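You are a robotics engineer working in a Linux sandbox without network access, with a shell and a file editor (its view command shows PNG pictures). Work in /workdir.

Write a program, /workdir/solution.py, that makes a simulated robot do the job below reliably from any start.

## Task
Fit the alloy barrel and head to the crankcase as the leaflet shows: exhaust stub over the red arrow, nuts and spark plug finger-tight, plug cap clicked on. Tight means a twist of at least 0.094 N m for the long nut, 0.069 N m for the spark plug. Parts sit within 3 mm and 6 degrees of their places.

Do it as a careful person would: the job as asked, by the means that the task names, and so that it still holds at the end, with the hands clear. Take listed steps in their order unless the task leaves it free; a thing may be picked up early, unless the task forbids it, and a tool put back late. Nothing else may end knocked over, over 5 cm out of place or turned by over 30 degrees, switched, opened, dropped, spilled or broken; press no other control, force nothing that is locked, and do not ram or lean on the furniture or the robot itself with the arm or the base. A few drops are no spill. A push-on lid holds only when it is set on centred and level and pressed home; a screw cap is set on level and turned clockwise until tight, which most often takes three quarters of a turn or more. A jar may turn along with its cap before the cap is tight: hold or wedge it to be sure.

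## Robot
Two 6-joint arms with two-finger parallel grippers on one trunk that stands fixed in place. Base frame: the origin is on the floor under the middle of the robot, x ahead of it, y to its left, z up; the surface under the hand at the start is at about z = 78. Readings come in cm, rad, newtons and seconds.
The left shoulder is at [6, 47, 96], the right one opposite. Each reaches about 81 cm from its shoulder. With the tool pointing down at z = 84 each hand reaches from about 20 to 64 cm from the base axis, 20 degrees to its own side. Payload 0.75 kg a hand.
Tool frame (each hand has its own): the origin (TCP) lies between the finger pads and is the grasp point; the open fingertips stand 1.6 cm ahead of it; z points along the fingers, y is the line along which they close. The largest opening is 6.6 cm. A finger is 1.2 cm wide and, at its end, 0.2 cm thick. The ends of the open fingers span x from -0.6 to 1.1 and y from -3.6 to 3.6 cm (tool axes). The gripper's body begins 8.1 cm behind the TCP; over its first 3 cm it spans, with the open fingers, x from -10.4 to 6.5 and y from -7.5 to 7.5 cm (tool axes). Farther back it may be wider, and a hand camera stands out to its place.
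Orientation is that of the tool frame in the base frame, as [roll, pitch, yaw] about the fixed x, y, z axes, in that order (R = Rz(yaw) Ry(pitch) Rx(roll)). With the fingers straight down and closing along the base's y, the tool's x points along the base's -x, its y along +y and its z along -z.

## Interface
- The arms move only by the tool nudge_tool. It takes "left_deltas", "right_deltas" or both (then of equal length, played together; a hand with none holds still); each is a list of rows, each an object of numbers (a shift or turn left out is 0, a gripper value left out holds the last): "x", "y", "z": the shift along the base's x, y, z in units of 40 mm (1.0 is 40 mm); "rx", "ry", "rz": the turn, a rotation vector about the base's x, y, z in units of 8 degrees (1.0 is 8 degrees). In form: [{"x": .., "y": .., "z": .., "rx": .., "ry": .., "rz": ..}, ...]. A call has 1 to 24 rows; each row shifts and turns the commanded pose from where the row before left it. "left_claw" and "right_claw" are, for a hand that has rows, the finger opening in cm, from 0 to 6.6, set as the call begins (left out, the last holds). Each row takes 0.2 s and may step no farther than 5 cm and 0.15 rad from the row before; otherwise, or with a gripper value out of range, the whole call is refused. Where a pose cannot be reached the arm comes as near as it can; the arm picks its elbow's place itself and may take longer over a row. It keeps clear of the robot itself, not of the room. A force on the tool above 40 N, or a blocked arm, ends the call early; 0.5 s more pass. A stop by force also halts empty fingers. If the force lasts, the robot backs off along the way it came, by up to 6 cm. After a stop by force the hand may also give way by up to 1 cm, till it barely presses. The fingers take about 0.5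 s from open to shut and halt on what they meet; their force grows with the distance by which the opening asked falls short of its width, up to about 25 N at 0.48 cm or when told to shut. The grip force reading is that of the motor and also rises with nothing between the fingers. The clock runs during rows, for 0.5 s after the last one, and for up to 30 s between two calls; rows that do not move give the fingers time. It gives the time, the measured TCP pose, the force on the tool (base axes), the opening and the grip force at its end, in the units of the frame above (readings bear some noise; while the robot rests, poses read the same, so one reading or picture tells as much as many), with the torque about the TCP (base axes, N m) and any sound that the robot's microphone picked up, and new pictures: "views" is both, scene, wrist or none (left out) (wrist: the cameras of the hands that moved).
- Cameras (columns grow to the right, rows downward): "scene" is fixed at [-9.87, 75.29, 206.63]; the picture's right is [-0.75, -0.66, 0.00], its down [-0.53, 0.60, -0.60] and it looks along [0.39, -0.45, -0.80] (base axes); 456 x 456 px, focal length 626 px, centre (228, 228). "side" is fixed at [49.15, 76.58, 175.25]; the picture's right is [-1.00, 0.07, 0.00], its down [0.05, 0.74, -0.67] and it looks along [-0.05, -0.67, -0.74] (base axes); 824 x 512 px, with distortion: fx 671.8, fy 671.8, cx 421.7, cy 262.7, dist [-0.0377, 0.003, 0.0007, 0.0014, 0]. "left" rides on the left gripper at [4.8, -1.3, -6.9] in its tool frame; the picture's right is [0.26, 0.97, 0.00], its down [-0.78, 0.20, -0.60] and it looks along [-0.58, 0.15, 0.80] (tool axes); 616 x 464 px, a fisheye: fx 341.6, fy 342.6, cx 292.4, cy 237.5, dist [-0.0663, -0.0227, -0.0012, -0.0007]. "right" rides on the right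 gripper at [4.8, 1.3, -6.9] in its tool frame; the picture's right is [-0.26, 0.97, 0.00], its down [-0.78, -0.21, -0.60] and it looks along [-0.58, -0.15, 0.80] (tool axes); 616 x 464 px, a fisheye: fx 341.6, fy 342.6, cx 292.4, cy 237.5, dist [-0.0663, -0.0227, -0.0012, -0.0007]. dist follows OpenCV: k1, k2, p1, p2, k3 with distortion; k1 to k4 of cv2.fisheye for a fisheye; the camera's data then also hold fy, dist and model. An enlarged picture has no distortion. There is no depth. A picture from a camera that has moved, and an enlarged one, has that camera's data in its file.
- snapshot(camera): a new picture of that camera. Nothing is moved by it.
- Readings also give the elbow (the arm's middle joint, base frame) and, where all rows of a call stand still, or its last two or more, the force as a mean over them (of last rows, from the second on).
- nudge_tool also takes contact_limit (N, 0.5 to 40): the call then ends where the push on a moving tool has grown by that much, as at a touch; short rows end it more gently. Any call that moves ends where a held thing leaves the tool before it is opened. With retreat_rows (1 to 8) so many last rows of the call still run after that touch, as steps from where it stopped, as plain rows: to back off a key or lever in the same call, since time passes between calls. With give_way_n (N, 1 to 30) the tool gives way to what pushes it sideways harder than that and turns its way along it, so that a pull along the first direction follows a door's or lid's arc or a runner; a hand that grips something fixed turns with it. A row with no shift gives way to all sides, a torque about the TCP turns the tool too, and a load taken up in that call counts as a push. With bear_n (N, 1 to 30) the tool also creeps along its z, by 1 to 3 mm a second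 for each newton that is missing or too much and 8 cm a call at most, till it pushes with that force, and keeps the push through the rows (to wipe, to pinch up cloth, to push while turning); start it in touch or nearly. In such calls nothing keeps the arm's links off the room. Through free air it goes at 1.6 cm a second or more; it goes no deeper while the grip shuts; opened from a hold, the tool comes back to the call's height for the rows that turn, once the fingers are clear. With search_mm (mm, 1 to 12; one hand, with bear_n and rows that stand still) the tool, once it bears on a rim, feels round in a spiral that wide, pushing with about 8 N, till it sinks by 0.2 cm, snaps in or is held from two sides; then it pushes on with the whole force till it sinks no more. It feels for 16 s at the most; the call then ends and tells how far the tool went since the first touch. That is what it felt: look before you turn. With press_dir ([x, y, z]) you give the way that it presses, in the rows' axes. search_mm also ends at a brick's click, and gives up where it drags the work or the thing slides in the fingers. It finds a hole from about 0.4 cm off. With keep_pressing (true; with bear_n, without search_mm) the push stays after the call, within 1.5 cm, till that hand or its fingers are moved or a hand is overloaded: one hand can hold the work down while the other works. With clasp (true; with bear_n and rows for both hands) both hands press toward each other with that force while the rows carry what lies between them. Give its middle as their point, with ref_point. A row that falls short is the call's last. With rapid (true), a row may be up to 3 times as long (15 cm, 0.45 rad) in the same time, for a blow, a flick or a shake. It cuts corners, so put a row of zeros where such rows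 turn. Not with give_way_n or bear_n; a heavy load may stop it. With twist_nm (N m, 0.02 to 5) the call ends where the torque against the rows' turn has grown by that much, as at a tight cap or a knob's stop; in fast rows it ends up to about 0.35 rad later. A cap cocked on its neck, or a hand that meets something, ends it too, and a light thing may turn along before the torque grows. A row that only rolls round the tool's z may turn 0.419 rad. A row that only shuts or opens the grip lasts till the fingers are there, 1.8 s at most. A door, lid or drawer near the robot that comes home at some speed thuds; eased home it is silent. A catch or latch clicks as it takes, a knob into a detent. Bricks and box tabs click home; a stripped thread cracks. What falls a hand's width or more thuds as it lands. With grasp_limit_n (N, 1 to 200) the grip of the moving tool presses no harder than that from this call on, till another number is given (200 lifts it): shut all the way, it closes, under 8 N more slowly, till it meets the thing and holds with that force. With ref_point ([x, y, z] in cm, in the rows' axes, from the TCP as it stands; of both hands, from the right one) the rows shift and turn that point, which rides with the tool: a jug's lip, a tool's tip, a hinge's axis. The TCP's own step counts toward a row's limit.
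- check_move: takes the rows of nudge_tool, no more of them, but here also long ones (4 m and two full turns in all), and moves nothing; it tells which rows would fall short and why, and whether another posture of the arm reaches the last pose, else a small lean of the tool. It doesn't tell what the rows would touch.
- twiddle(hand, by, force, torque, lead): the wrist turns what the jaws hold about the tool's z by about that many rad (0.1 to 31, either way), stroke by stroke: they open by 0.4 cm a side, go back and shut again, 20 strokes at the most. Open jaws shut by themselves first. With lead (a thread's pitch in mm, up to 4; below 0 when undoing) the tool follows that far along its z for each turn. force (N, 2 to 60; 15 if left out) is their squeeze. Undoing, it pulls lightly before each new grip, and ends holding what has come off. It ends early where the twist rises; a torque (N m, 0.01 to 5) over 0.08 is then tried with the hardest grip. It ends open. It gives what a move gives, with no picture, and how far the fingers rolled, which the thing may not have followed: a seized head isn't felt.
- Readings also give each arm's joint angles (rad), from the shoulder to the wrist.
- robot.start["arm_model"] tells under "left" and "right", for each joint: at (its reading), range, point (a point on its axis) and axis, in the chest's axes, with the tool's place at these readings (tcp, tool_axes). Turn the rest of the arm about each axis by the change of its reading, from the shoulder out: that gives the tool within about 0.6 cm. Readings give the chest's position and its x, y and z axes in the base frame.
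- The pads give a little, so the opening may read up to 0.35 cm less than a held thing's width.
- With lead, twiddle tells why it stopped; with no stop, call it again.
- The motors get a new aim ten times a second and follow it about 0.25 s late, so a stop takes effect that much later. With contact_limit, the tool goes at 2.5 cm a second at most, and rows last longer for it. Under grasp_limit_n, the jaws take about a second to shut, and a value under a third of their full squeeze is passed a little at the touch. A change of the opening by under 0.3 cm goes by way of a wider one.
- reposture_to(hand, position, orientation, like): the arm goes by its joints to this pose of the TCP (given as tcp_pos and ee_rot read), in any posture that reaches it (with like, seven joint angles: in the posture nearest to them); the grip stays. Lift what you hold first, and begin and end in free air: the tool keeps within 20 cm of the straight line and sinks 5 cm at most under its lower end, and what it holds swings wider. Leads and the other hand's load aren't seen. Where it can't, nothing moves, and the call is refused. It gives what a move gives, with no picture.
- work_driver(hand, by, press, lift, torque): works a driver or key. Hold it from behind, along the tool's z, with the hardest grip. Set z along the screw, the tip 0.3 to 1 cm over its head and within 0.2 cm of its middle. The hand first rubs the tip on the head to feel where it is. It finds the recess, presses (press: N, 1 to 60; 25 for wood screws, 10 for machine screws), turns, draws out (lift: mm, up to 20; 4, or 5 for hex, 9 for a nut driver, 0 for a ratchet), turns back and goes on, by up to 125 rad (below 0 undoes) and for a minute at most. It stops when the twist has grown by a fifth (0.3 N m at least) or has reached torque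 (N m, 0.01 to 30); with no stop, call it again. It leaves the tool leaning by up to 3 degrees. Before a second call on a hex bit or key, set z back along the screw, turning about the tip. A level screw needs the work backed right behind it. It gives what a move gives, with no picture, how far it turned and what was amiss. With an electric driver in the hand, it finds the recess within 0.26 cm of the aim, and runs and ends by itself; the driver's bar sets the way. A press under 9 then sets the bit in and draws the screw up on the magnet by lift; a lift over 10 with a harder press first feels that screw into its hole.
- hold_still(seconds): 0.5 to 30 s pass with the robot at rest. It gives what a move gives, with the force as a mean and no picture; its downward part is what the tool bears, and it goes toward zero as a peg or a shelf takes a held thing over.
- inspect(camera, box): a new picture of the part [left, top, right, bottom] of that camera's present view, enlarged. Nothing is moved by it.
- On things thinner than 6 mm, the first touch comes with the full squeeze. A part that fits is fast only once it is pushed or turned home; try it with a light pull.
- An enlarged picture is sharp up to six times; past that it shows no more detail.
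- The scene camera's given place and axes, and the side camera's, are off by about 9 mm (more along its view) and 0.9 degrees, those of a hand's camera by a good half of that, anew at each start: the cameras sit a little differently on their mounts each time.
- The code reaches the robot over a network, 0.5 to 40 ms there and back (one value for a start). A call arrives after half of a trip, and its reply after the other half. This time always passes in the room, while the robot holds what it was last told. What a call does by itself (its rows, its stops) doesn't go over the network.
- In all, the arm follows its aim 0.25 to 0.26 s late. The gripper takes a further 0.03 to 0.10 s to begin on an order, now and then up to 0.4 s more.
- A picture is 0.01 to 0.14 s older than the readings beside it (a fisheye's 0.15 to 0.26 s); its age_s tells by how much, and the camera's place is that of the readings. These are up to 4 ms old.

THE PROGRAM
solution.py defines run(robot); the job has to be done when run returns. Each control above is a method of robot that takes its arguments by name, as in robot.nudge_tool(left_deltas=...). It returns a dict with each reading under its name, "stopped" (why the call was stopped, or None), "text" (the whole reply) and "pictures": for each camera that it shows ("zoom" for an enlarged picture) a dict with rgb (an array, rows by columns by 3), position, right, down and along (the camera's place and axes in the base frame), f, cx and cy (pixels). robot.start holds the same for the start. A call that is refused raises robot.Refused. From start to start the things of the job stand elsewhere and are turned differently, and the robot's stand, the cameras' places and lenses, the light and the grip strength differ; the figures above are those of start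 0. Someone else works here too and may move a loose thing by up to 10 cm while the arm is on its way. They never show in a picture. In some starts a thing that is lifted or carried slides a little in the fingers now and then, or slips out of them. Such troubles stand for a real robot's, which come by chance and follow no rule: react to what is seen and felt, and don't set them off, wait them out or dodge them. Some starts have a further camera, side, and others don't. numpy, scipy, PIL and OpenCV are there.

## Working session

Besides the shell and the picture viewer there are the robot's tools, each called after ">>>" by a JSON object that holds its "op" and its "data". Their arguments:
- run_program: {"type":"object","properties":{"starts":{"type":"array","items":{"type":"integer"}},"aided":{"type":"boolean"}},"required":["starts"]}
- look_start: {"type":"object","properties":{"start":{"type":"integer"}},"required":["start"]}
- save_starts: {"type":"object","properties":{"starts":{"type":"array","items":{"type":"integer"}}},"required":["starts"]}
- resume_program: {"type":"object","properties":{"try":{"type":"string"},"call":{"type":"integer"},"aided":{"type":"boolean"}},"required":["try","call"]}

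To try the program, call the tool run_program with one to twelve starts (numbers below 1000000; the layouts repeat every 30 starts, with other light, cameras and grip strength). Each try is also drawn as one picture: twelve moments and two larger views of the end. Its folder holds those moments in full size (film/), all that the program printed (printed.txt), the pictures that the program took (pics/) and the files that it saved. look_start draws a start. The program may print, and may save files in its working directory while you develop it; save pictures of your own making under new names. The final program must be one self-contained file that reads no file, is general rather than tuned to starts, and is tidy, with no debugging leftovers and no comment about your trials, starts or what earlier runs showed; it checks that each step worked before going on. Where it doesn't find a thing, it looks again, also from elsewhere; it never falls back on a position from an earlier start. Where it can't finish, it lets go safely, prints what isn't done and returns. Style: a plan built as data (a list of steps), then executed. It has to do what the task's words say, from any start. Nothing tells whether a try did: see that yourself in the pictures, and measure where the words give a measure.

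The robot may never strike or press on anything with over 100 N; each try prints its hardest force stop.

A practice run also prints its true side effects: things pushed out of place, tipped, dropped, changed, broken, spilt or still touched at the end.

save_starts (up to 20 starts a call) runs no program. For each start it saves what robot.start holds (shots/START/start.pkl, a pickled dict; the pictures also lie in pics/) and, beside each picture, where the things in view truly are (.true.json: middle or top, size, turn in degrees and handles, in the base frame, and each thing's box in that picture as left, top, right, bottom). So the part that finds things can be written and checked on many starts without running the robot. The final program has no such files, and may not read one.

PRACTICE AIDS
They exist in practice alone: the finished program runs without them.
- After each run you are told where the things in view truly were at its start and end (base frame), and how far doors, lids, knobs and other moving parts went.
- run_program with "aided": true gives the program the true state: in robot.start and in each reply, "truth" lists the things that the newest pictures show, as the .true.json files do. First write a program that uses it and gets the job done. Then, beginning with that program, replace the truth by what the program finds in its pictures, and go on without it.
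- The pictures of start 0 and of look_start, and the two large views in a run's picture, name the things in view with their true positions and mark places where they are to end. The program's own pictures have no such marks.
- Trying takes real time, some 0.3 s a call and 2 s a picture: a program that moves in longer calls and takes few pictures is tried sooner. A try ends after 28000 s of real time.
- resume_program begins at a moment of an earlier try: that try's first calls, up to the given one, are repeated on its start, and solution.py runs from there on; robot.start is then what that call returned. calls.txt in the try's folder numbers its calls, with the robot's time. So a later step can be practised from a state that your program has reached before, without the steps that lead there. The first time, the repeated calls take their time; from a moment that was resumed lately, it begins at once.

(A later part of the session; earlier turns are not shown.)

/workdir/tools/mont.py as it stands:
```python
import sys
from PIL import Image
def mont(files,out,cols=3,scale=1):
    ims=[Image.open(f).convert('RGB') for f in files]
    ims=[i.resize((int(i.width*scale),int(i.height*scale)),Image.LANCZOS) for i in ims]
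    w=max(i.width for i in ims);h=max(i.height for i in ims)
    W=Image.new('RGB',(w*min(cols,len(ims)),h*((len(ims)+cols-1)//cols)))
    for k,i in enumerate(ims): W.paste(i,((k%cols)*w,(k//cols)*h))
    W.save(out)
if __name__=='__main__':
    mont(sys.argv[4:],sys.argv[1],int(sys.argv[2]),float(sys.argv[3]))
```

>>> {"op": "run_program", "data": {"starts": [691,692,694,695,696,700,704,708,709,712,714,716]}}

```text
start 691: the program ran to its end; ended at 1857 s after 1476 calls; force stops 0; side effects: none; picture: runs/061_start691/film.png
truly, at the start (base frame, cm): crankcase middle [55.9, -4.4, 89.2], turned 12.0 degrees; base gasket middle [41.2, 16.5, 80.1], turned -84.0 degrees; alloy barrel middle [55.2, -21.7, 83.2], turned 0.0 degrees; copper head gasket middle [55.0, 16.0, 80.0], turned -98.0 degrees; cylinder head middle [40.3, -30.5, 80.7], turned 53.0 degrees; long nut middle [40.4, 25.1, 80.7], turned -127.0 degrees; long nut middle [39.6, -19.5, 80.7], turned -128.0 degrees; long nut middle [33.7, 24.7, 78.6], turned -127.0 degrees; long nut middle [38.8, 5.7, 80.7], turned -169.0 degrees; spark plug middle [42.6, 33.9, 81.2], turned 73.0 degrees; plug cap middle [33.9, 33.2, 79.0], turned 50.0 degrees; engine parts board middle [49.0, -1.0, 79.3], turned -90.0 degrees
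truly, at the end (base frame, cm): crankcase middle [46.3, -22.4, 89.2], turned 98.0 degrees; base gasket middle [46.4, -22.5, 90.1], turned 98.0 degrees; alloy barrel middle [47.0, -22.3, 92.9], turned 98.0 degrees; copper head gasket middle [46.3, -22.5, 97.0], turned -82.0 degrees; cylinder head middle [46.3, -22.4, 98.5], turned 98.0 degrees; long nut middle [48.7, -19.2, 99.7], turned -130.0 degrees; long nut middle [43.2, -20.0, 99.7], turned -101.0 degrees; long nut middle [43.9, -25.5, 99.7], turned -108.0 degrees; long nut middle [49.5, -24.8, 99.7], turned 148.0 degrees; spark plug middle [46.3, -22.4, 100.8], turned -174.0 degrees; plug cap middle [46.3, -22.4, 103.3], turned -106.0 degrees; vice jaw middle [32.0, -64.0, 85.0], slid to 0.0 (shut 0.0, open 8.0); vice screw bar middle [24.5, -64.0, 82.6], turned to 0.0 degrees (shut 0.0, open 200.0)
truly, parts that move: vice jaw slides from 0 (shut) to 80 (open) mm: 0 at the start, 0 to 0 on the way, 0 at the end; vice screw bar turns from 0 (shut) to 200 (open) degrees: 0 at the start, 0 to 0 on the way, 0 at the end; top spares chest drawer slides from 0 (shut) to 315 (open) mm: 0 at the start, 0 to 0 on the way, 0 at the end
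Setback in 'click the plug cap on': the plug cap slipped out of the fingers
Setback in 'click the plug cap on': the right arm was stopped in row 1 (right hand): the held thing left the tool; the commanded pose is now the measured one
The top end is fitted.

start 692: the program ran to its end; ended at 1769 s after 1365 calls; force stops 0; side effects: none; picture: runs/061_start692/film.png
truly, at the start (base frame, cm): crankcase middle [56.3, -11.2, 89.1], turned 93.0 degrees; base gasket middle [36.2, 11.5, 80.1], turned -84.0 degrees; alloy barrel middle [56.7, -27.3, 83.2], turned 92.0 degrees; copper head gasket middle [50.0, 11.0, 80.0], turned -98.0 degrees; cylinder head middle [32.3, -22.7, 80.7], turned 158.0 degrees; long nut middle [54.5, 27.9, 79.5], turned 27.0 degrees; long nut middle [28.7, -0.5, 79.5], turned 78.0 degrees; long nut middle [50.1, 19.5, 80.7], turned 16.0 degrees; long nut middle [44.7, -8.9, 80.7], turned -1.0 degrees; spark plug middle [40.2, 27.6, 81.2], turned 57.0 degrees; plug cap middle [33.5, 27.8, 80.5], turned -50.0 degrees; engine parts board middle [44.0, -6.0, 79.3], turned -90.0 degrees
truly, at the end (base frame, cm): crankcase middle [43.6, -19.9, 89.2], turned 153.0 degrees; base gasket middle [43.6, -20.0, 90.1], turned -117.0 degrees; alloy barrel middle [43.8, -19.4, 92.9], turned 153.0 degrees; copper head gasket middle [43.6, -19.9, 97.0], turned -29.0 degrees; cylinder head middle [43.5, -20.1, 98.5], turned 153.0 degrees; long nut middle [42.4, -16.2, 99.7], turned 16.0 degrees; long nut middle [47.3, -18.7, 99.7], turned 34.0 degrees; long nut middle [44.8, -23.7, 99.7], turned 90.0 degrees; long nut middle [39.8, -21.1, 99.7], turned -162.0 degrees; spark plug middle [43.5, -20.1, 100.8], turned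 -119.0 degrees; plug cap middle [43.5, -20.1, 103.3], turned 40.0 degrees
truly, parts that move: vice jaw slides from 0 (shut) to 80 (open) mm: 0 at the start, 0 to 0 on the way, 0 at the end; parts scale tare button slides from 0 (shut) to 2 (open) mm: -0 at the start, -0 to -0 on the way, -0 at the end; vice screw bar turns from 0 (shut) to 200 (open) degrees: 0 at the start, 0 to 0 on the way, 0 at the end; top spares chest drawer slides from 0 (shut) to 315 (open) mm: 0 at the start, 0 to 0 on the way, 0 at the end
The top end is fitted.

start 694: the program ran to its end; ended at 1826 s after 1402 calls; force stops 0; side effects: none; picture: runs/061_start694/film.png
truly, at the start (base frame, cm): crankcase middle [56.3, 0.3, 89.2], turned 13.0 degrees; base gasket middle [41.2, 21.5, 80.1], turned -84.0 degrees; alloy barrel middle [58.2, -20.7, 83.2], turned 44.0 degrees; copper head gasket middle [55.0, 21.0, 80.0], turned -98.0 degrees; cylinder head middle [41.8, -16.0, 80.7], turned -85.0 degrees; long nut middle [56.3, 30.6, 80.7], turned 87.0 degrees; long nut middle [46.8, 35.2, 80.7], turned -37.0 degrees; long nut middle [32.4, 13.0, 79.5], turned 7.0 degrees; long nut middle [43.1, -7.4, 80.7], turned 167.0 degrees; spark plug middle [50.1, 39.2, 81.2], turned 6.0 degrees; plug cap middle [39.3, 9.9, 81.7], turned 36.0 degrees; engine parts board middle [49.0, 4.0, 79.3], turned -90.0 degrees
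truly, at the end (base frame, cm): crankcase middle [41.4, -21.0, 89.1], turned -31.0 degrees; base gasket middle [41.4, -21.0, 90.0], turned -120.0 degrees; alloy barrel middle [41.0, -21.6, 92.8], turned -30.0 degrees; copper head gasket middle [41.3, -21.0, 96.9], turned 59.0 degrees; cylinder head middle [41.4, -21.0, 98.4], turned -31.0 degrees; long nut middle [42.3, -25.0, 99.6], turned -27.0 degrees; long nut middle [40.4, -17.3, 99.7], turned -170.0 degrees; long nut middle [37.5, -22.1, 99.6], turned 94.0 degrees; long nut middle [45.2, -20.2, 99.7], turned 90.0 degrees; spark plug middle [41.4, -21.1, 100.7], turned 119.0 degrees; plug cap middle [41.4, -21.1, 103.2], turned -14.0 degrees; vice jaw middle [32.0, -59.0, 85.0], slid to 0.0 (shut 0.0, open 8.0); vice screw bar middle [24.5, -59.0, 82.6], turned to 0.0 degrees (shut 0.0, open 200.0)
truly, parts that move: vice jaw slides from 0 (shut) to 80 (open) mm: 0 at the start, 0 to 0 on the way, 0 at the end; vice screw bar turns from 0 (shut) to 200 (open) degrees: 0 at the start, 0 to 0 on the way, 0 at the end; parts scale tare button slides from 0 (shut) to 2 (open) mm: -0 at the start, -0 to -0 on the way, -0 at the end; top spares chest drawer slides from 0 (shut) to 315 (open) mm: 0 at the start, 0 to 0 on the way, 0 at the end
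Setback in 'draw the crankcase within reach': the cylinder head is not where it was
The top end is fitted.

start 695: the program ran to its end; ended at 1730 s after 1282 calls; force stops 0; side effects: none; picture: runs/061_start695/film.png
truly, at the start (base frame, cm): crankcase middle [49.0, -11.0, 89.2], turned -90.0 degrees; base gasket middle [36.2, 6.5, 80.1], turned -84.0 degrees; alloy barrel middle [60.3, -30.8, 82.6], turned -125.0 degrees; copper head gasket middle [50.0, 6.0, 80.0], turned -98.0 degrees; cylinder head middle [36.1, -28.9, 80.7], turned -108.0 degrees; long nut middle [38.8, -13.0, 80.7], turned -31.0 degrees; long nut middle [30.7, 22.6, 78.6], turned 64.0 degrees; long nut middle [37.6, -40.3, 80.7], turned 109.0 degrees; long nut middle [39.6, -6.1, 80.7], turned -166.0 degrees; spark plug middle [53.6, 21.5, 81.2], turned 66.0 degrees; plug cap middle [28.0, 6.2, 80.5], turned -114.0 degrees; engine parts board middle [44.0, -11.0, 79.3], turned -90.0 degrees; engine leaflet middle [69.0, 10.0, 91.3], turned -90.0 degrees
truly, at the end (base frame, cm): crankcase middle [46.0, -25.3, 89.2], turned -56.0 degrees; base gasket middle [46.0, -25.2, 90.1], turned -56.0 degrees; alloy barrel middle [45.5, -25.7, 92.9], turned -56.0 degrees; copper head gasket middle [46.0, -25.3, 97.0], turned 124.0 degrees; cylinder head middle [46.0, -25.3, 98.5], turned -56.0 degrees; long nut middle [46.7, -21.4, 99.7], turned 172.0 degrees; long nut middle [45.2, -29.2, 99.7], turned -27.0 degrees; long nut middle [49.9, -26.0, 99.7], turned -162.0 degrees; long nut middle [42.1, -24.5, 99.7], turned 36.0 degrees; spark plug middle [46.0, -25.3, 100.8], turned -56.0 degrees; plug cap middle [46.0, -25.3, 103.3], turned -20.0 degrees;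 engine parts board middle [43.9, -11.1, 79.3], turned -90.0 degrees
truly, parts that move: vice jaw slides from 0 (shut) to 80 (open) mm: 0 at the start, 0 to 0 on the way, 0 at the end; vice screw bar turns from 0 (shut) to 200 (open) degrees: 0 at the start, 0 to 0 on the way, 0 at the end; top spares chest drawer slides from 0 (shut) to 315 (open) mm: 0 at the start, 0 to 0 on the way, 0 at the end
The top end is fitted.

start 696: the program ran to its end; ended at 1958 s after 1439 calls; force stops 0; side effects: none; picture: runs/061_start696/film.png
truly, at the start (base frame, cm): crankcase middle [59.1, -6.8, 89.1], turned 176.0 degrees; base gasket middle [39.7, 20.2, 80.1], turned -84.0 degrees; alloy barrel middle [58.0, -25.2, 83.2], turned -159.0 degrees; copper head gasket middle [53.5, 19.7, 80.0], turned -98.0 degrees; cylinder head middle [38.5, -16.6, 80.7], turned -49.0 degrees; long nut middle [41.3, 4.2, 80.7], turned -35.0 degrees; long nut middle [43.6, -2.8, 80.7], turned -168.0 degrees; long nut middle [33.1, -1.6, 79.5], turned -101.0 degrees; long nut middle [42.6, -6.0, 80.7], turned 47.0 degrees; spark plug middle [45.5, 33.8, 82.4], turned -44.0 degrees; plug cap middle [56.2, 32.9, 81.7], turned -62.0 degrees; engine parts board middle [47.6, 2.7, 79.3], turned -90.0 degrees
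truly, at the end (base frame, cm): crankcase middle [43.5, -22.5, 89.2], turned 127.0 degrees; base gasket middle [43.6, -22.4, 90.1], turned 127.0 degrees; alloy barrel middle [44.1, -22.0, 92.9], turned 127.0 degrees; copper head gasket middle [43.6, -22.4, 97.0], turned 126.0 degrees; cylinder head middle [43.5, -22.4, 98.5], turned -54.0 degrees; long nut middle [44.1, -18.5, 99.7], turned 42.0 degrees; long nut middle [47.4, -23.0, 99.7], turned -150.0 degrees; long nut middle [39.6, -21.9, 99.7], turned -36.0 degrees; long nut middle [43.0, -26.4, 99.7], turned -77.0 degrees; spark plug middle [43.5, -22.4, 100.8], turned 66.0 degrees; plug cap middle [43.5, -22.4, 103.3], turned -145.0 degrees; vice jaw middle [32.0, -59.0, 85.0], slid to 0.0 (shut 0.0, open 8.0); vice screw bar middle [24.5, -59.0, 82.6], turned to 0.0 degrees (shut 0.0, open 200.0)
truly, parts that move: vice jaw slides from 0 (shut) to 80 (open) mm: 0 at the start, 0 to 0 on the way, 0 at the end; vice screw bar turns from 0 (shut) to 200 (open) degrees: 0 at the start, 0 to 0 on the way, 0 at the end
Setback in 'fit the head gasket': the fingers missed the copper head gasket
Setback in 'fit the head gasket': the fingers missed the copper head gasket
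The top end is fitted.

start 700: the program ran to its end; ended at 1740 s after 1311 calls; force stops 0; side effects: none; picture: runs/061_start700/film.png
truly, at the start (base frame, cm): crankcase middle [54.0, -11.0, 89.2], turned -90.0 degrees; base gasket middle [41.2, 6.5, 80.1], turned -84.0 degrees; alloy barrel middle [60.4, -29.1, 83.2], turned -17.0 degrees; copper head gasket middle [55.0, 6.0, 80.0], turned -98.0 degrees; cylinder head middle [41.7, -39.4, 80.7], turned 175.0 degrees; long nut middle [32.9, -31.4, 79.5], turned 30.0 degrees; long nut middle [38.2, 23.3, 78.6], turned -33.0 degrees; long nut middle [63.5, -10.1, 79.5], turned 104.0 degrees; long nut middle [36.7, -5.4, 80.7], turned 108.0 degrees; spark plug middle [54.1, 20.0, 82.4], turned 2.0 degrees; plug cap middle [42.1, 20.4, 81.7], turned -9.0 degrees; engine parts board middle [49.0, -11.0, 79.3], turned -90.0 degrees
truly, at the end (base frame, cm): crankcase middle [47.4, -28.3, 89.2], turned -36.0 degrees; base gasket middle [47.3, -28.4, 90.1], turned -127.0 degrees; alloy barrel middle [46.9, -28.9, 92.9], turned -36.0 degrees; copper head gasket middle [47.3, -28.4, 97.0], turned 144.0 degrees; cylinder head middle [47.3, -28.4, 98.5], turned 143.0 degrees; long nut middle [51.3, -27.7, 99.7], turned -174.0 degrees; long nut middle [47.9, -32.3, 99.7], turned -156.0 degrees; long nut middle [46.8, -24.4, 99.7], turned -159.0 degrees; long nut middle [43.4, -28.9, 99.7], turned 26.0 degrees; spark plug middle [47.3, -28.4, 100.8], turned 51.0 degrees; plug cap middle [47.3, -28.4, 103.3], turned 131.0 degrees
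truly, parts that move: vice jaw slides from 0 (shut) to 80 (open) mm: 0 at the start, 0 to 0 on the way, 0 at the end; vice screw bar turns from 0 (shut) to 200 (open) degrees: 0 at the start, 0 to 0 on the way, 0 at the end; top spares chest drawer slides from 0 (shut) to 315 (open) mm: 0 at the start, 0 to 0 on the way, 0 at the end; second spares chest drawer slides from 0 (shut) to 315 (open) mm: 0 at the start, 0 to 0 on the way, 0 at the end
Setback in 'fit the head gasket': the right arm was stopped in row 1 (right hand): the held thing left the tool; the commanded pose is now the measured one
Setback in 'fit the head gasket': the right arm was stopped in row 5 (right hand): the held thing left the tool; the commanded pose is now the measured one
Setback in 'fit the head gasket': the right arm was stopped in row 4 (right hand): the held thing left the tool; the commanded pose is now the measured one
Setback in 'fit the head': the cylinder head is not where it was
The top end is fitted.

start 704: the program ran to its end; ended at 1941 s after 1426 calls; force stops 0; side effects: none; picture: runs/061_start704/film.png
truly, at the start (base frame, cm): crankcase middle [61.8, -6.4, 89.2], turned -130.0 degrees; base gasket middle [41.2, 16.5, 80.1], turned -84.0 degrees; alloy barrel middle [62.7, -26.3, 83.2], turned 144.0 degrees; copper head gasket middle [55.0, 16.0, 80.0], turned -98.0 degrees; cylinder head middle [44.2, -27.7, 80.7], turned -103.0 degrees; long nut middle [37.4, 24.7, 80.7], turned 147.0 degrees; long nut middle [32.7, -5.7, 79.5], turned -141.0 degrees; long nut middle [33.4, 17.6, 79.5], turned -30.0 degrees; long nut middle [55.1, 6.2, 80.7], turned -23.0 degrees; spark plug middle [42.9, 31.7, 81.2], turned 84.0 degrees; plug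 cap middle [40.1, -0.5, 81.7], turned 16.0 degrees; engine parts board middle [49.0, -1.0, 79.3], turned -90.0 degrees
truly, at the end (base frame, cm): crankcase middle [44.9, -25.1, 89.2], turned -74.0 degrees; base gasket middle [45.0, -25.2, 90.1], turned -164.0 degrees; alloy barrel middle [44.3, -25.4, 92.9], turned -74.0 degrees; copper head gasket middle [45.0, -25.2, 97.0], turned 105.0 degrees; cylinder head middle [44.9, -25.1, 98.5], turned -74.0 degrees; long nut middle [43.0, -28.6, 99.7], turned -126.0 degrees; long nut middle [48.4, -27.1, 99.7], turned -177.0 degrees; long nut middle [41.5, -23.2, 99.7], turned -158.0 degrees; long nut middle [46.9, -21.7, 99.7], turned 51.0 degrees; spark plug middle [44.9, -25.1, 100.8], turned 165.0 degrees; plug cap middle [44.9, -25.1, 103.3], turned -162.0 degrees; vice jaw middle [31.9, -64.0, 85.0], slid to 0.0 (shut 0.0, open 8.0); vice screw bar middle [24.5, -64.0, 82.6], turned to 0.0 degrees (shut 0.0, open 200.0)
truly, parts that move: vice jaw slides from 0 (shut) to 80 (open) mm: 0 at the start, 0 to 0 on the way, 0 at the end; vice screw bar turns from 0 (shut) to 200 (open) degrees: 0 at the start, 0 to 0 on the way, 0 at the end; top spares chest drawer slides from 0 (shut) to 315 (open) mm: 0 at the start, 0 to 0 on the way, 0 at the end
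Setback in 'draw the crankcase within reach': the cylinder head is not where it was
Setback in 'fit the head gasket': the copper head gasket slipped out of the fingers
Setback in 'fit the head gasket': the right arm was stopped in row 3 (left hand): the held thing left the tool; the commanded pose is now the measured one
The top end is fitted.

start 708: the program ran to its end; ended at 1702 s after 1268 calls; force stops 0; side effects: none; picture: runs/061_start708/film.png
truly, at the start (base frame, cm): crankcase middle [49.0, -6.0, 89.2], turned -90.0 degrees; base gasket middle [36.2, 11.5, 80.1], turned -84.0 degrees; alloy barrel middle [52.1, -22.5, 83.2], turned 86.0 degrees; copper head gasket middle [50.0, 11.0, 80.0], turned -98.0 degrees; cylinder head middle [34.1, -22.5, 80.7], turned -177.0 degrees; long nut middle [58.9, -12.3, 79.5], turned 92.0 degrees; long nut middle [28.3, -1.2, 79.5], turned 116.0 degrees; long nut middle [29.7, -13.6, 79.5], turned -74.0 degrees; long nut middle [39.1, -5.7, 80.7], turned -171.0 degrees; spark plug middle [44.6, 22.9, 82.4], turned 151.0 degrees; plug cap middle [27.6, -4.9, 80.5], turned -178.0 degrees; engine parts board middle [44.0, -6.0, 79.3], turned -90.0 degrees
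truly, at the end (base frame, cm): crankcase middle [45.0, -23.4, 89.2], turned -63.0 degrees; base gasket middle [45.0, -23.4, 90.1], turned -154.0 degrees; alloy barrel middle [44.4, -23.7, 92.9], turned -63.0 degrees; copper head gasket middle [45.0, -23.3, 97.0], turned -64.0 degrees; cylinder head middle [45.0, -23.4, 98.5], turned 116.0 degrees; long nut middle [43.7, -27.1, 99.7], turned 29.0 degrees; long nut middle [48.8, -24.6, 99.7], turned 122.0 degrees; long nut middle [46.2, -19.6, 99.7], turned 92.0 degrees; spark plug middle [45.0, -23.4, 100.8], turned -66.0 degrees; plug cap middle [45.0, -23.4, 103.3], turned 147.0 degrees; vice jaw middle [26.9, -69.0, 85.0], slid to 0.0 (shut 0.0, open 8.0)
truly, parts that move: vice jaw slides from 0 (shut) to 80 (open) mm: 0 at the start, 0 to 0 on the way, 0 at the end; vice screw bar turns from 0 (shut) to 200 (open) degrees: 0 at the start, 0 to 0 on the way, 0 at the end; parts scale tare button slides from 0 (shut) to 2 (open) mm: -0 at the start, -0 to -0 on the way, -0 at the end; top spares chest drawer slides from 0 (shut) to 315 (open) mm: 0 at the start, 0 to 0 on the way, 0 at the end
The top end is fitted.

start 709: the program ran to its end; ended at 1752 s after 1345 calls; force stops 0; side effects: none; picture: runs/061_start709/film.png
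truly, at the start (base frame, cm): crankcase middle [54.0, -1.0, 89.2], turned -90.0 degrees; base gasket middle [41.2, 16.5, 80.1], turned -84.0 degrees; alloy barrel middle [58.7, -29.7, 83.2], turned 85.0 degrees; copper head gasket middle [55.0, 16.0, 80.0], turned -98.0 degrees; cylinder head middle [37.8, -22.4, 80.7], turned 35.0 degrees; long nut middle [57.5, -10.9, 80.7], turned 132.0 degrees; long nut middle [34.7, -5.5, 79.5], turned 87.0 degrees; long nut middle [64.1, 0.6, 79.5], turned 125.0 degrees; long nut middle [33.8, 4.9, 78.7], turned 119.0 degrees; spark plug middle [50.7, 35.0, 81.2], turned -122.0 degrees; plug cap middle [35.8, 29.3, 81.7], turned -58.0 degrees; engine parts board middle [49.0, -1.0, 79.3], turned -90.0 degrees
truly, at the end (base frame, cm): crankcase middle [43.4, -22.0, 89.2], turned -4.0 degrees; base gasket middle [43.2, -22.1, 90.1], turned -95.0 degrees; alloy barrel middle [43.3, -22.7, 92.9], turned -4.0 degrees; copper head gasket middle [43.3, -22.0, 97.0], turned -94.0 degrees; cylinder head middle [43.3, -22.1, 98.5], turned -4.0 degrees; long nut middle [40.4, -24.6, 99.7], turned 95.0 degrees; long nut middle [46.4, -19.5, 99.7], turned 4.0 degrees; long nut middle [45.9, -25.0, 99.7], turned -53.0 degrees; long nut middle [40.8, -19.0, 99.7], turned -119.0 degrees; spark plug middle [43.3, -22.1, 100.8], turned 52.0 degrees; plug cap middle [43.3, -22.1, 103.3], turned -50.0 degrees; vice jaw middle [32.0, -64.0, 85.0], slid to 0.0 (shut 0.0, open 8.0); vice screw bar middle [24.5, -64.0, 82.6], turned to 0.0 degrees (shut 0.0, open 200.0)
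truly, parts that move: vice jaw slides from 0 (shut) to 80 (open) mm: 0 at the start, 0 to 0 on the way, 0 at the end; vice screw bar turns from 0 (shut) to 200 (open) degrees: 0 at the start, 0 to 0 on the way, 0 at the end; top spares chest drawer slides from 0 (shut) to 315 (open) mm: 0 at the start, 0 to 0 on the way, 0 at the end
The top end is fitted.

start 712: the program ran to its end; ended at 1575 s after 1161 calls; force stops 0; side effects: none; picture: runs/061_start712/film.png
truly, at the start (base frame, cm): crankcase middle [48.4, -15.5, 89.2], turned 91.0 degrees; base gasket middle [36.2, 6.5, 80.1], turned -84.0 degrees; alloy barrel middle [59.0, -34.9, 82.9], turned -44.0 degrees; copper head gasket middle [50.0, 6.0, 80.0], turned -98.0 degrees; cylinder head middle [36.1, -37.6, 80.7], turned 88.0 degrees; long nut middle [27.9, 4.0, 79.5], turned -38.0 degrees; long nut middle [59.2, -22.7, 79.5], turned 136.0 degrees; long nut middle [29.8, -6.3, 79.5], turned 2.0 degrees; long nut middle [48.1, -5.3, 80.7], turned 12.0 degrees; spark plug middle [52.6, 24.8, 81.2], turned 95.0 degrees; plug cap middle [45.3, 22.9, 80.5], turned 55.0 degrees; engine parts board middle [44.0, -11.0, 79.3], turned -90.0 degrees; engine leaflet middle [68.7, 12.6, 91.3], turned -89.0 degrees
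truly, at the end (base frame, cm): crankcase middle [44.4, -22.5, 89.2], turned 110.0 degrees; base gasket middle [44.4, -22.6, 90.1], turned -161.0 degrees; alloy barrel middle [45.0, -22.3, 92.9], turned 110.0 degrees; copper head gasket middle [44.4, -22.6, 97.0], turned 109.0 degrees; cylinder head middle [44.4, -22.5, 98.5], turned 110.0 degrees; long nut middle [47.9, -24.2, 99.7], turned -116.0 degrees; long nut middle [42.7, -26.1, 99.7], turned -42.0 degrees; long nut middle [40.8, -20.8, 99.7], turned -40.0 degrees; long nut middle [46.1, -18.9, 99.7], turned -178.0 degrees; spark plug middle [44.4, -22.5, 100.8], turned -129.0 degrees; plug cap middle [44.4, -22.5, 103.3], turned -163.0 degrees; engine parts board middle [43.9, -11.1, 79.3], turned -90.0 degrees
truly, parts that move: vice jaw slides from 0 (shut) to 80 (open) mm: 0 at the start, 0 to 0 on the way, 0 at the end; vice screw bar turns from 0 (shut) to 200 (open) degrees: 0 at the start, 0 to 0 on the way, 0 at the end; parts scale tare button slides from 0 (shut) to 2 (open) mm: -0 at the start, -0 to -0 on the way, -0 at the end; top spares chest drawer slides from 0 (shut) to 315 (open) mm: 0 at the start, 0 to 0 on the way, 0 at the end
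The top end is fitted.

start 714: the program ran to its end; ended at 1906 s after 1428 calls; force stops 0; side effects: none; picture: runs/061_start714/film.png
truly, at the start (base frame, cm): crankcase middle [59.5, -21.3, 88.9], turned -166.0 degrees; base gasket middle [36.2, 1.5, 80.1], turned -84.0 degrees; alloy barrel middle [57.5, -39.3, 83.2], turned 86.0 degrees; copper head gasket middle [50.0, 1.0, 80.0], turned -98.0 degrees; cylinder head middle [38.1, -34.3, 80.7], turned -158.0 degrees; long nut middle [43.9, 11.0, 80.7], turned 80.0 degrees; long nut middle [48.0, -41.6, 80.7], turned 164.0 degrees; long nut middle [32.2, -17.2, 80.7], turned -177.0 degrees; long nut middle [28.4, 6.8, 79.5], turned 34.0 degrees; spark plug middle [51.3, 19.6, 81.2], turned 129.0 degrees; plug cap middle [51.7, 10.9, 81.7], turned 168.0 degrees; parts scale tare button middle [54.9, 54.5, 79.9], slid to -0.0 (shut 0.0, open 0.2); engine parts board middle [44.0, -16.0, 79.3], turned -90.0 degrees; sooty piston middle [69.5, 40.0, 81.9], turned -50.0 degrees; parts scale middle [63.5, 60.0, 78.9], turned -90.0 degrees; gudgeon pin middle [69.0, 46.0, 80.5], turned -90.0 degrees
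truly, at the end (base frame, cm): crankcase middle [49.8, -29.7, 89.2], turned 144.0 degrees; base gasket middle [49.6, -29.7, 90.1], turned -127.0 degrees; alloy barrel middle [50.2, -29.2, 92.9], turned 143.0 degrees; copper head gasket middle [49.7, -29.7, 97.0], turned -36.0 degrees; cylinder head middle [49.7, -29.7, 98.5], turned -37.0 degrees; long nut middle [49.2, -25.8, 99.7], turned 8.0 degrees; long nut middle [53.7, -29.1, 99.7], turned -168.0 degrees; long nut middle [45.8, -30.3, 99.7], turned 119.0 degrees; long nut middle [50.4, -33.6, 99.7], turned -117.0 degrees; spark plug middle [49.7, -29.7, 100.8], turned -68.0 degrees; plug cap middle [49.7, -29.7, 103.3], turned 26.0 degrees; engine parts board middle [43.6, -16.2, 79.3], turned -90.0 degrees
truly, parts that move: parts scale tare button slides from 0 (shut) to 2 (open) mm: -0 at the start, -0 to -0 on the way, -0 at the end; vice jaw slides from 0 (shut) to 80 (open) mm: 0 at the start, 0 to 0 on the way, 0 at the end; vice screw bar turns from 0 (shut) to 200 (open) degrees: 0 at the start, 0 to 0 on the way, 0 at the end; top spares chest drawer slides from 0 (shut) to 315 (open) mm: 0 at the start, 0 to 0 on the way, 0 at the end
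Setback in 'draw the crankcase within reach': the right arm was stopped in row 14 (right hand): the held thing left the tool; the commanded pose is now the measured one
Setback in 'fit the head gasket': the right arm was stopped in row 11 (right hand): the held thing left the tool; the commanded pose is now the measured one
Setback in 'fit the head gasket': neither hand can get at the copper head gasket
Setback in 'fit the head gasket': neither hand can get at the copper head gasket
Setback in 'run a long nut down': the long nut slipped out of the fingers
Setback in 'run a long nut down': the right arm was stopped in row 1 (right hand): the held thing left the tool; the commanded pose is now the measured one
Setback in 'click the plug cap on': the plug cap is not where it was
The top end is fitted.

start 716: the program ran to its end; ended at 1730 s after 1297 calls; force stops 0; side effects: none; picture: runs/061_start716/film.png
truly, at the start (base frame, cm): crankcase middle [63.5, -3.3, 89.0], turned 35.0 degrees; base gasket middle [40.6, 20.1, 80.1], turned -83.0 degrees; alloy barrel middle [56.6, -25.9, 83.2], turned 100.0 degrees; copper head gasket middle [54.4, 19.7, 80.0], turned -97.0 degrees; cylinder head middle [38.2, -25.9, 80.7], turned 64.0 degrees; long nut middle [35.4, -4.0, 80.7], turned 115.0 degrees; long nut middle [32.3, 5.6, 79.5], turned -62.0 degrees; long nut middle [43.4, -14.1, 80.7], turned 85.0 degrees; long nut middle [37.6, -10.1, 80.7], turned -148.0 degrees; spark plug middle [56.8, 30.9, 82.4], turned -14.0 degrees; plug cap middle [40.3, 28.2, 81.7], turned 76.0 degrees; engine parts board middle [48.6, 2.7, 79.3], turned -89.0 degrees
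truly, at the end (base frame, cm): crankcase middle [43.3, -22.9, 89.2], turned -64.0 degrees; base gasket middle [43.3, -22.8, 90.1], turned -64.0 degrees; alloy barrel middle [42.7, -23.2, 92.9], turned -64.0 degrees; copper head gasket middle [43.4, -22.9, 97.0], turned -155.0 degrees; cylinder head middle [43.3, -22.8, 98.5], turned 115.0 degrees; long nut middle [44.6, -19.2, 99.7], turned 89.0 degrees; long nut middle [42.0, -26.7, 99.7], turned -168.0 degrees; long nut middle [47.1, -24.2, 99.7], turned 87.0 degrees; long nut middle [39.6, -21.6, 99.7], turned 125.0 degrees; spark plug middle [43.3, -22.8, 100.8], turned -81.0 degrees; plug cap middle [43.3, -22.8, 103.3], turned 56.0 degrees; vice jaw middle [32.0, -59.0, 85.0], slid to 0.0 (shut 0.0, open 8.0); vice screw bar middle [24.5, -59.0, 82.6], turned to 0.0 degrees (shut 0.0, open 200.0)
truly, parts that move: vice jaw slides from 0 (shut) to 80 (open) mm: 0 at the start, 0 to 0 on the way, 0 at the end; vice screw bar turns from 0 (shut) to 200 (open) degrees: 0 at the start, 0 to 0 on the way, 0 at the end
Setback in 'draw the crankcase within reach': the alloy barrel is not where it was
The top end is fitted.
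```

```bash
cd /workdir; cmp solution.py keep/solution_061.py && echo same; ls runs/061_start708/film | tail -4; ls runs/061_start708/pics | grep png | tail -3; python3 - <<'E'
import cv2,glob,numpy as np
ims=[]
for r in sorted(glob.glob('runs/061_start*')):
    f=sorted(glob.glob(r+'/pics/*.png'),key=lambda p:int(p.split('/')[-1].split('_')[0]))[-1]
    im=cv2.resize(cv2.imread(f),(400,400));cv2.putText(im,r[-3:]+' '+f.split('/')[-1],(5,22),0,.7,(0,255,255),2);ims.append(im)
cv2.imwrite('pics/end061.png',np.vstack([np.hstack(ims[i:i+4]) for i in (0,4,8)]))
E
```

```text
same
08_997s.png
09_1165s.png
10_1433s.png
11_1702s.png
985_zoom.png
989_zoom.png
990_zoom.png
```

View /workdir/pics/end061.png

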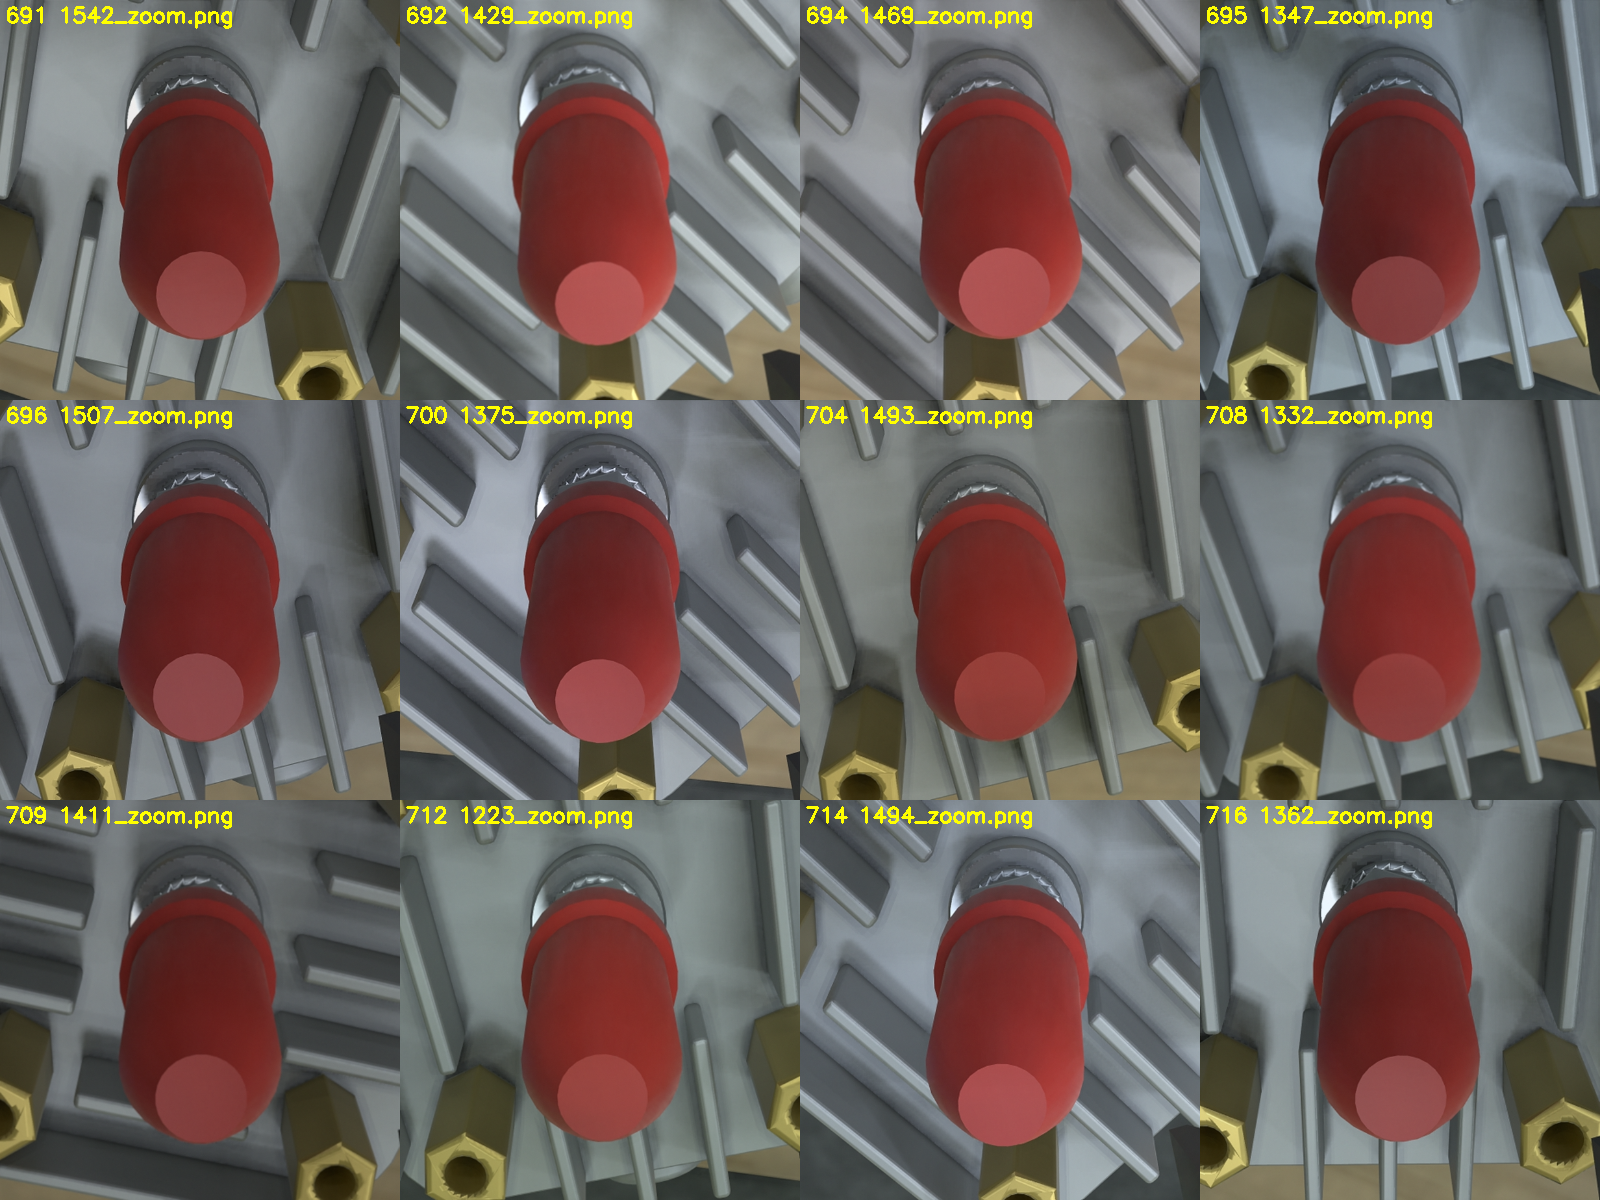

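View /workdir/runs/061_start708/film.png

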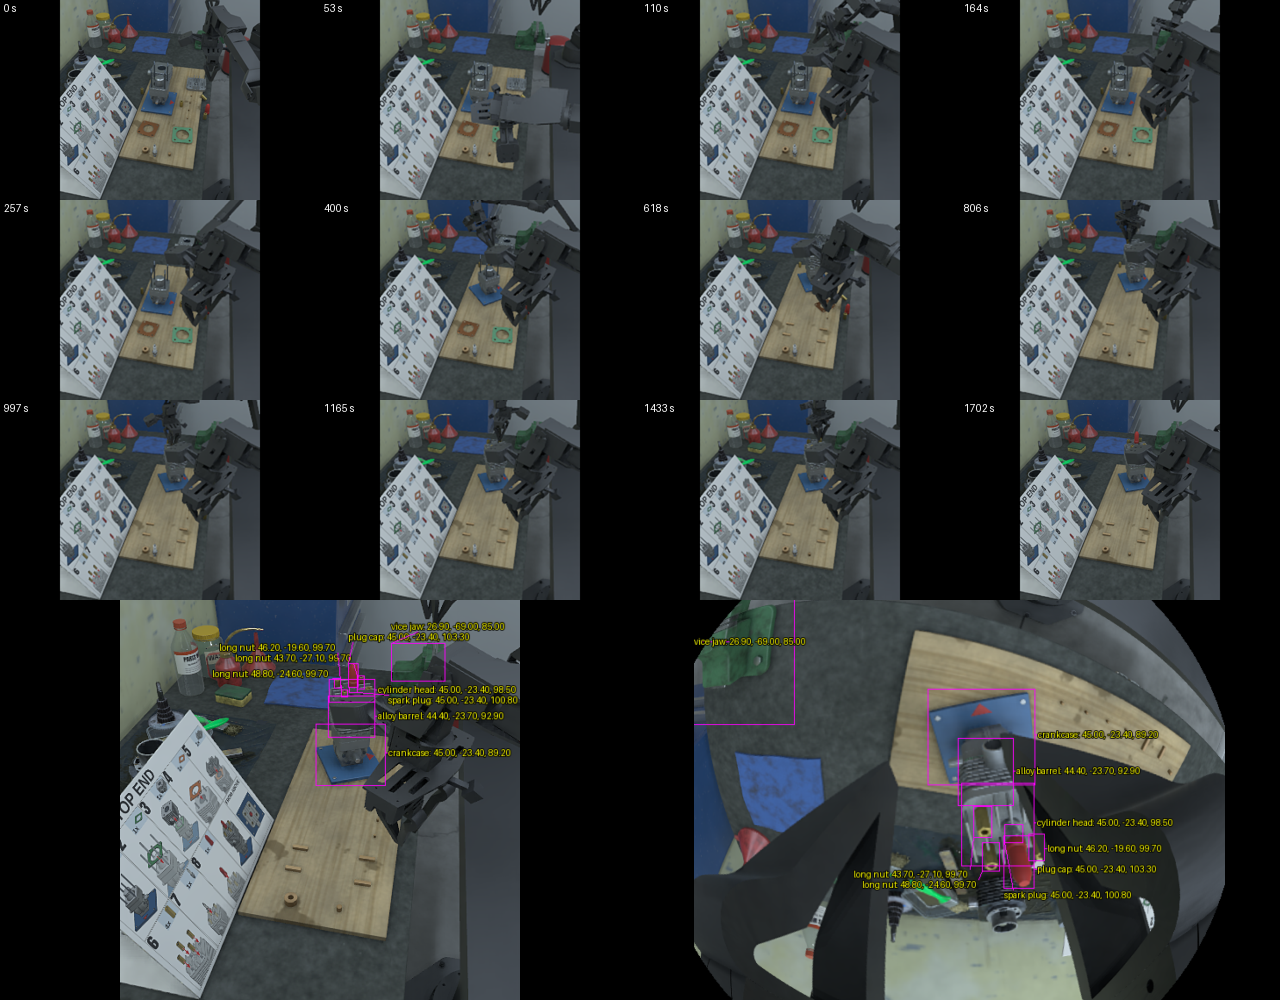

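```bash
cd /workdir; python3 tools/mont.py /tmp/m.png 3 0.7 $(ls runs/061_start708/pics/*.png | sort -t/ -k4 -n | tail -6); head -22 solution.py; grep -n -i -E "start [0-9]|batch [0-9]|trial|debug|todo" solution.py; python3 -m py_compile solution.py && echo compiles
```

```text
"""Fits the top end of a small engine: gaskets, barrel, head, nuts, spark plug and plug cap.

Things are found by fitting their outlines to the hand cameras' pictures, which also show the errors of
the arms' readings. The right hand assembles, and the left passes it what is out of its reach. The
steps are listed in PLAN, at the end of the file.
"""
import collections
import contextlib
import functools
import itertools
import math

import cv2
import numpy as np
from scipy.sparse.csgraph import dijkstra
from scipy.spatial import ConvexHull, cKDTree
from scipy.spatial.transform import Rotation

cv2.setNumThreads(1)

# ---------------------------------------------------------------- geometry (cm, rad)

compiles
```

View /tmp/m.png

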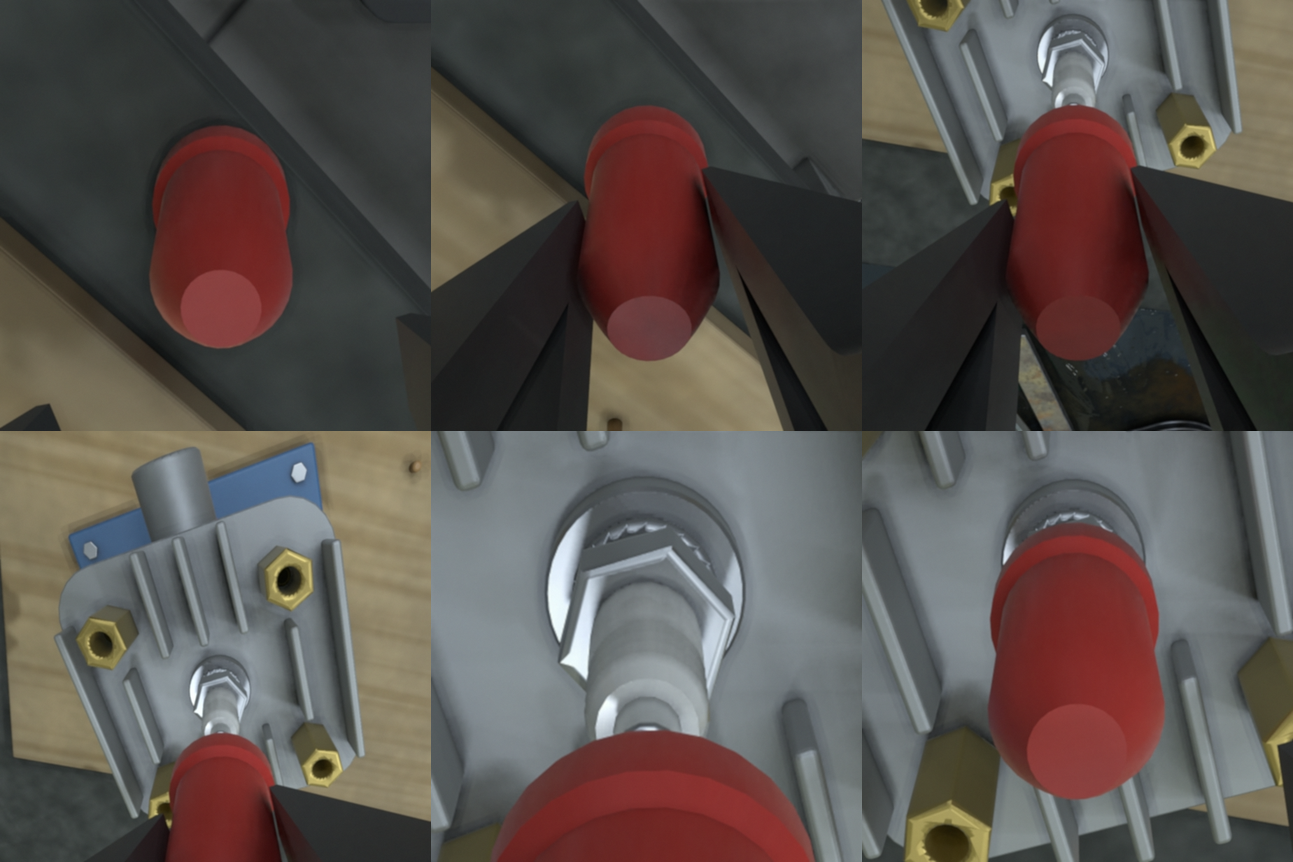

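```bash
cd /workdir && cmp solution.py keep/solution_061.py && echo same && python3 -m py_compile solution.py && echo compiles && wc -l solution.py
```

```text
same
compiles
2707 solution.py
```

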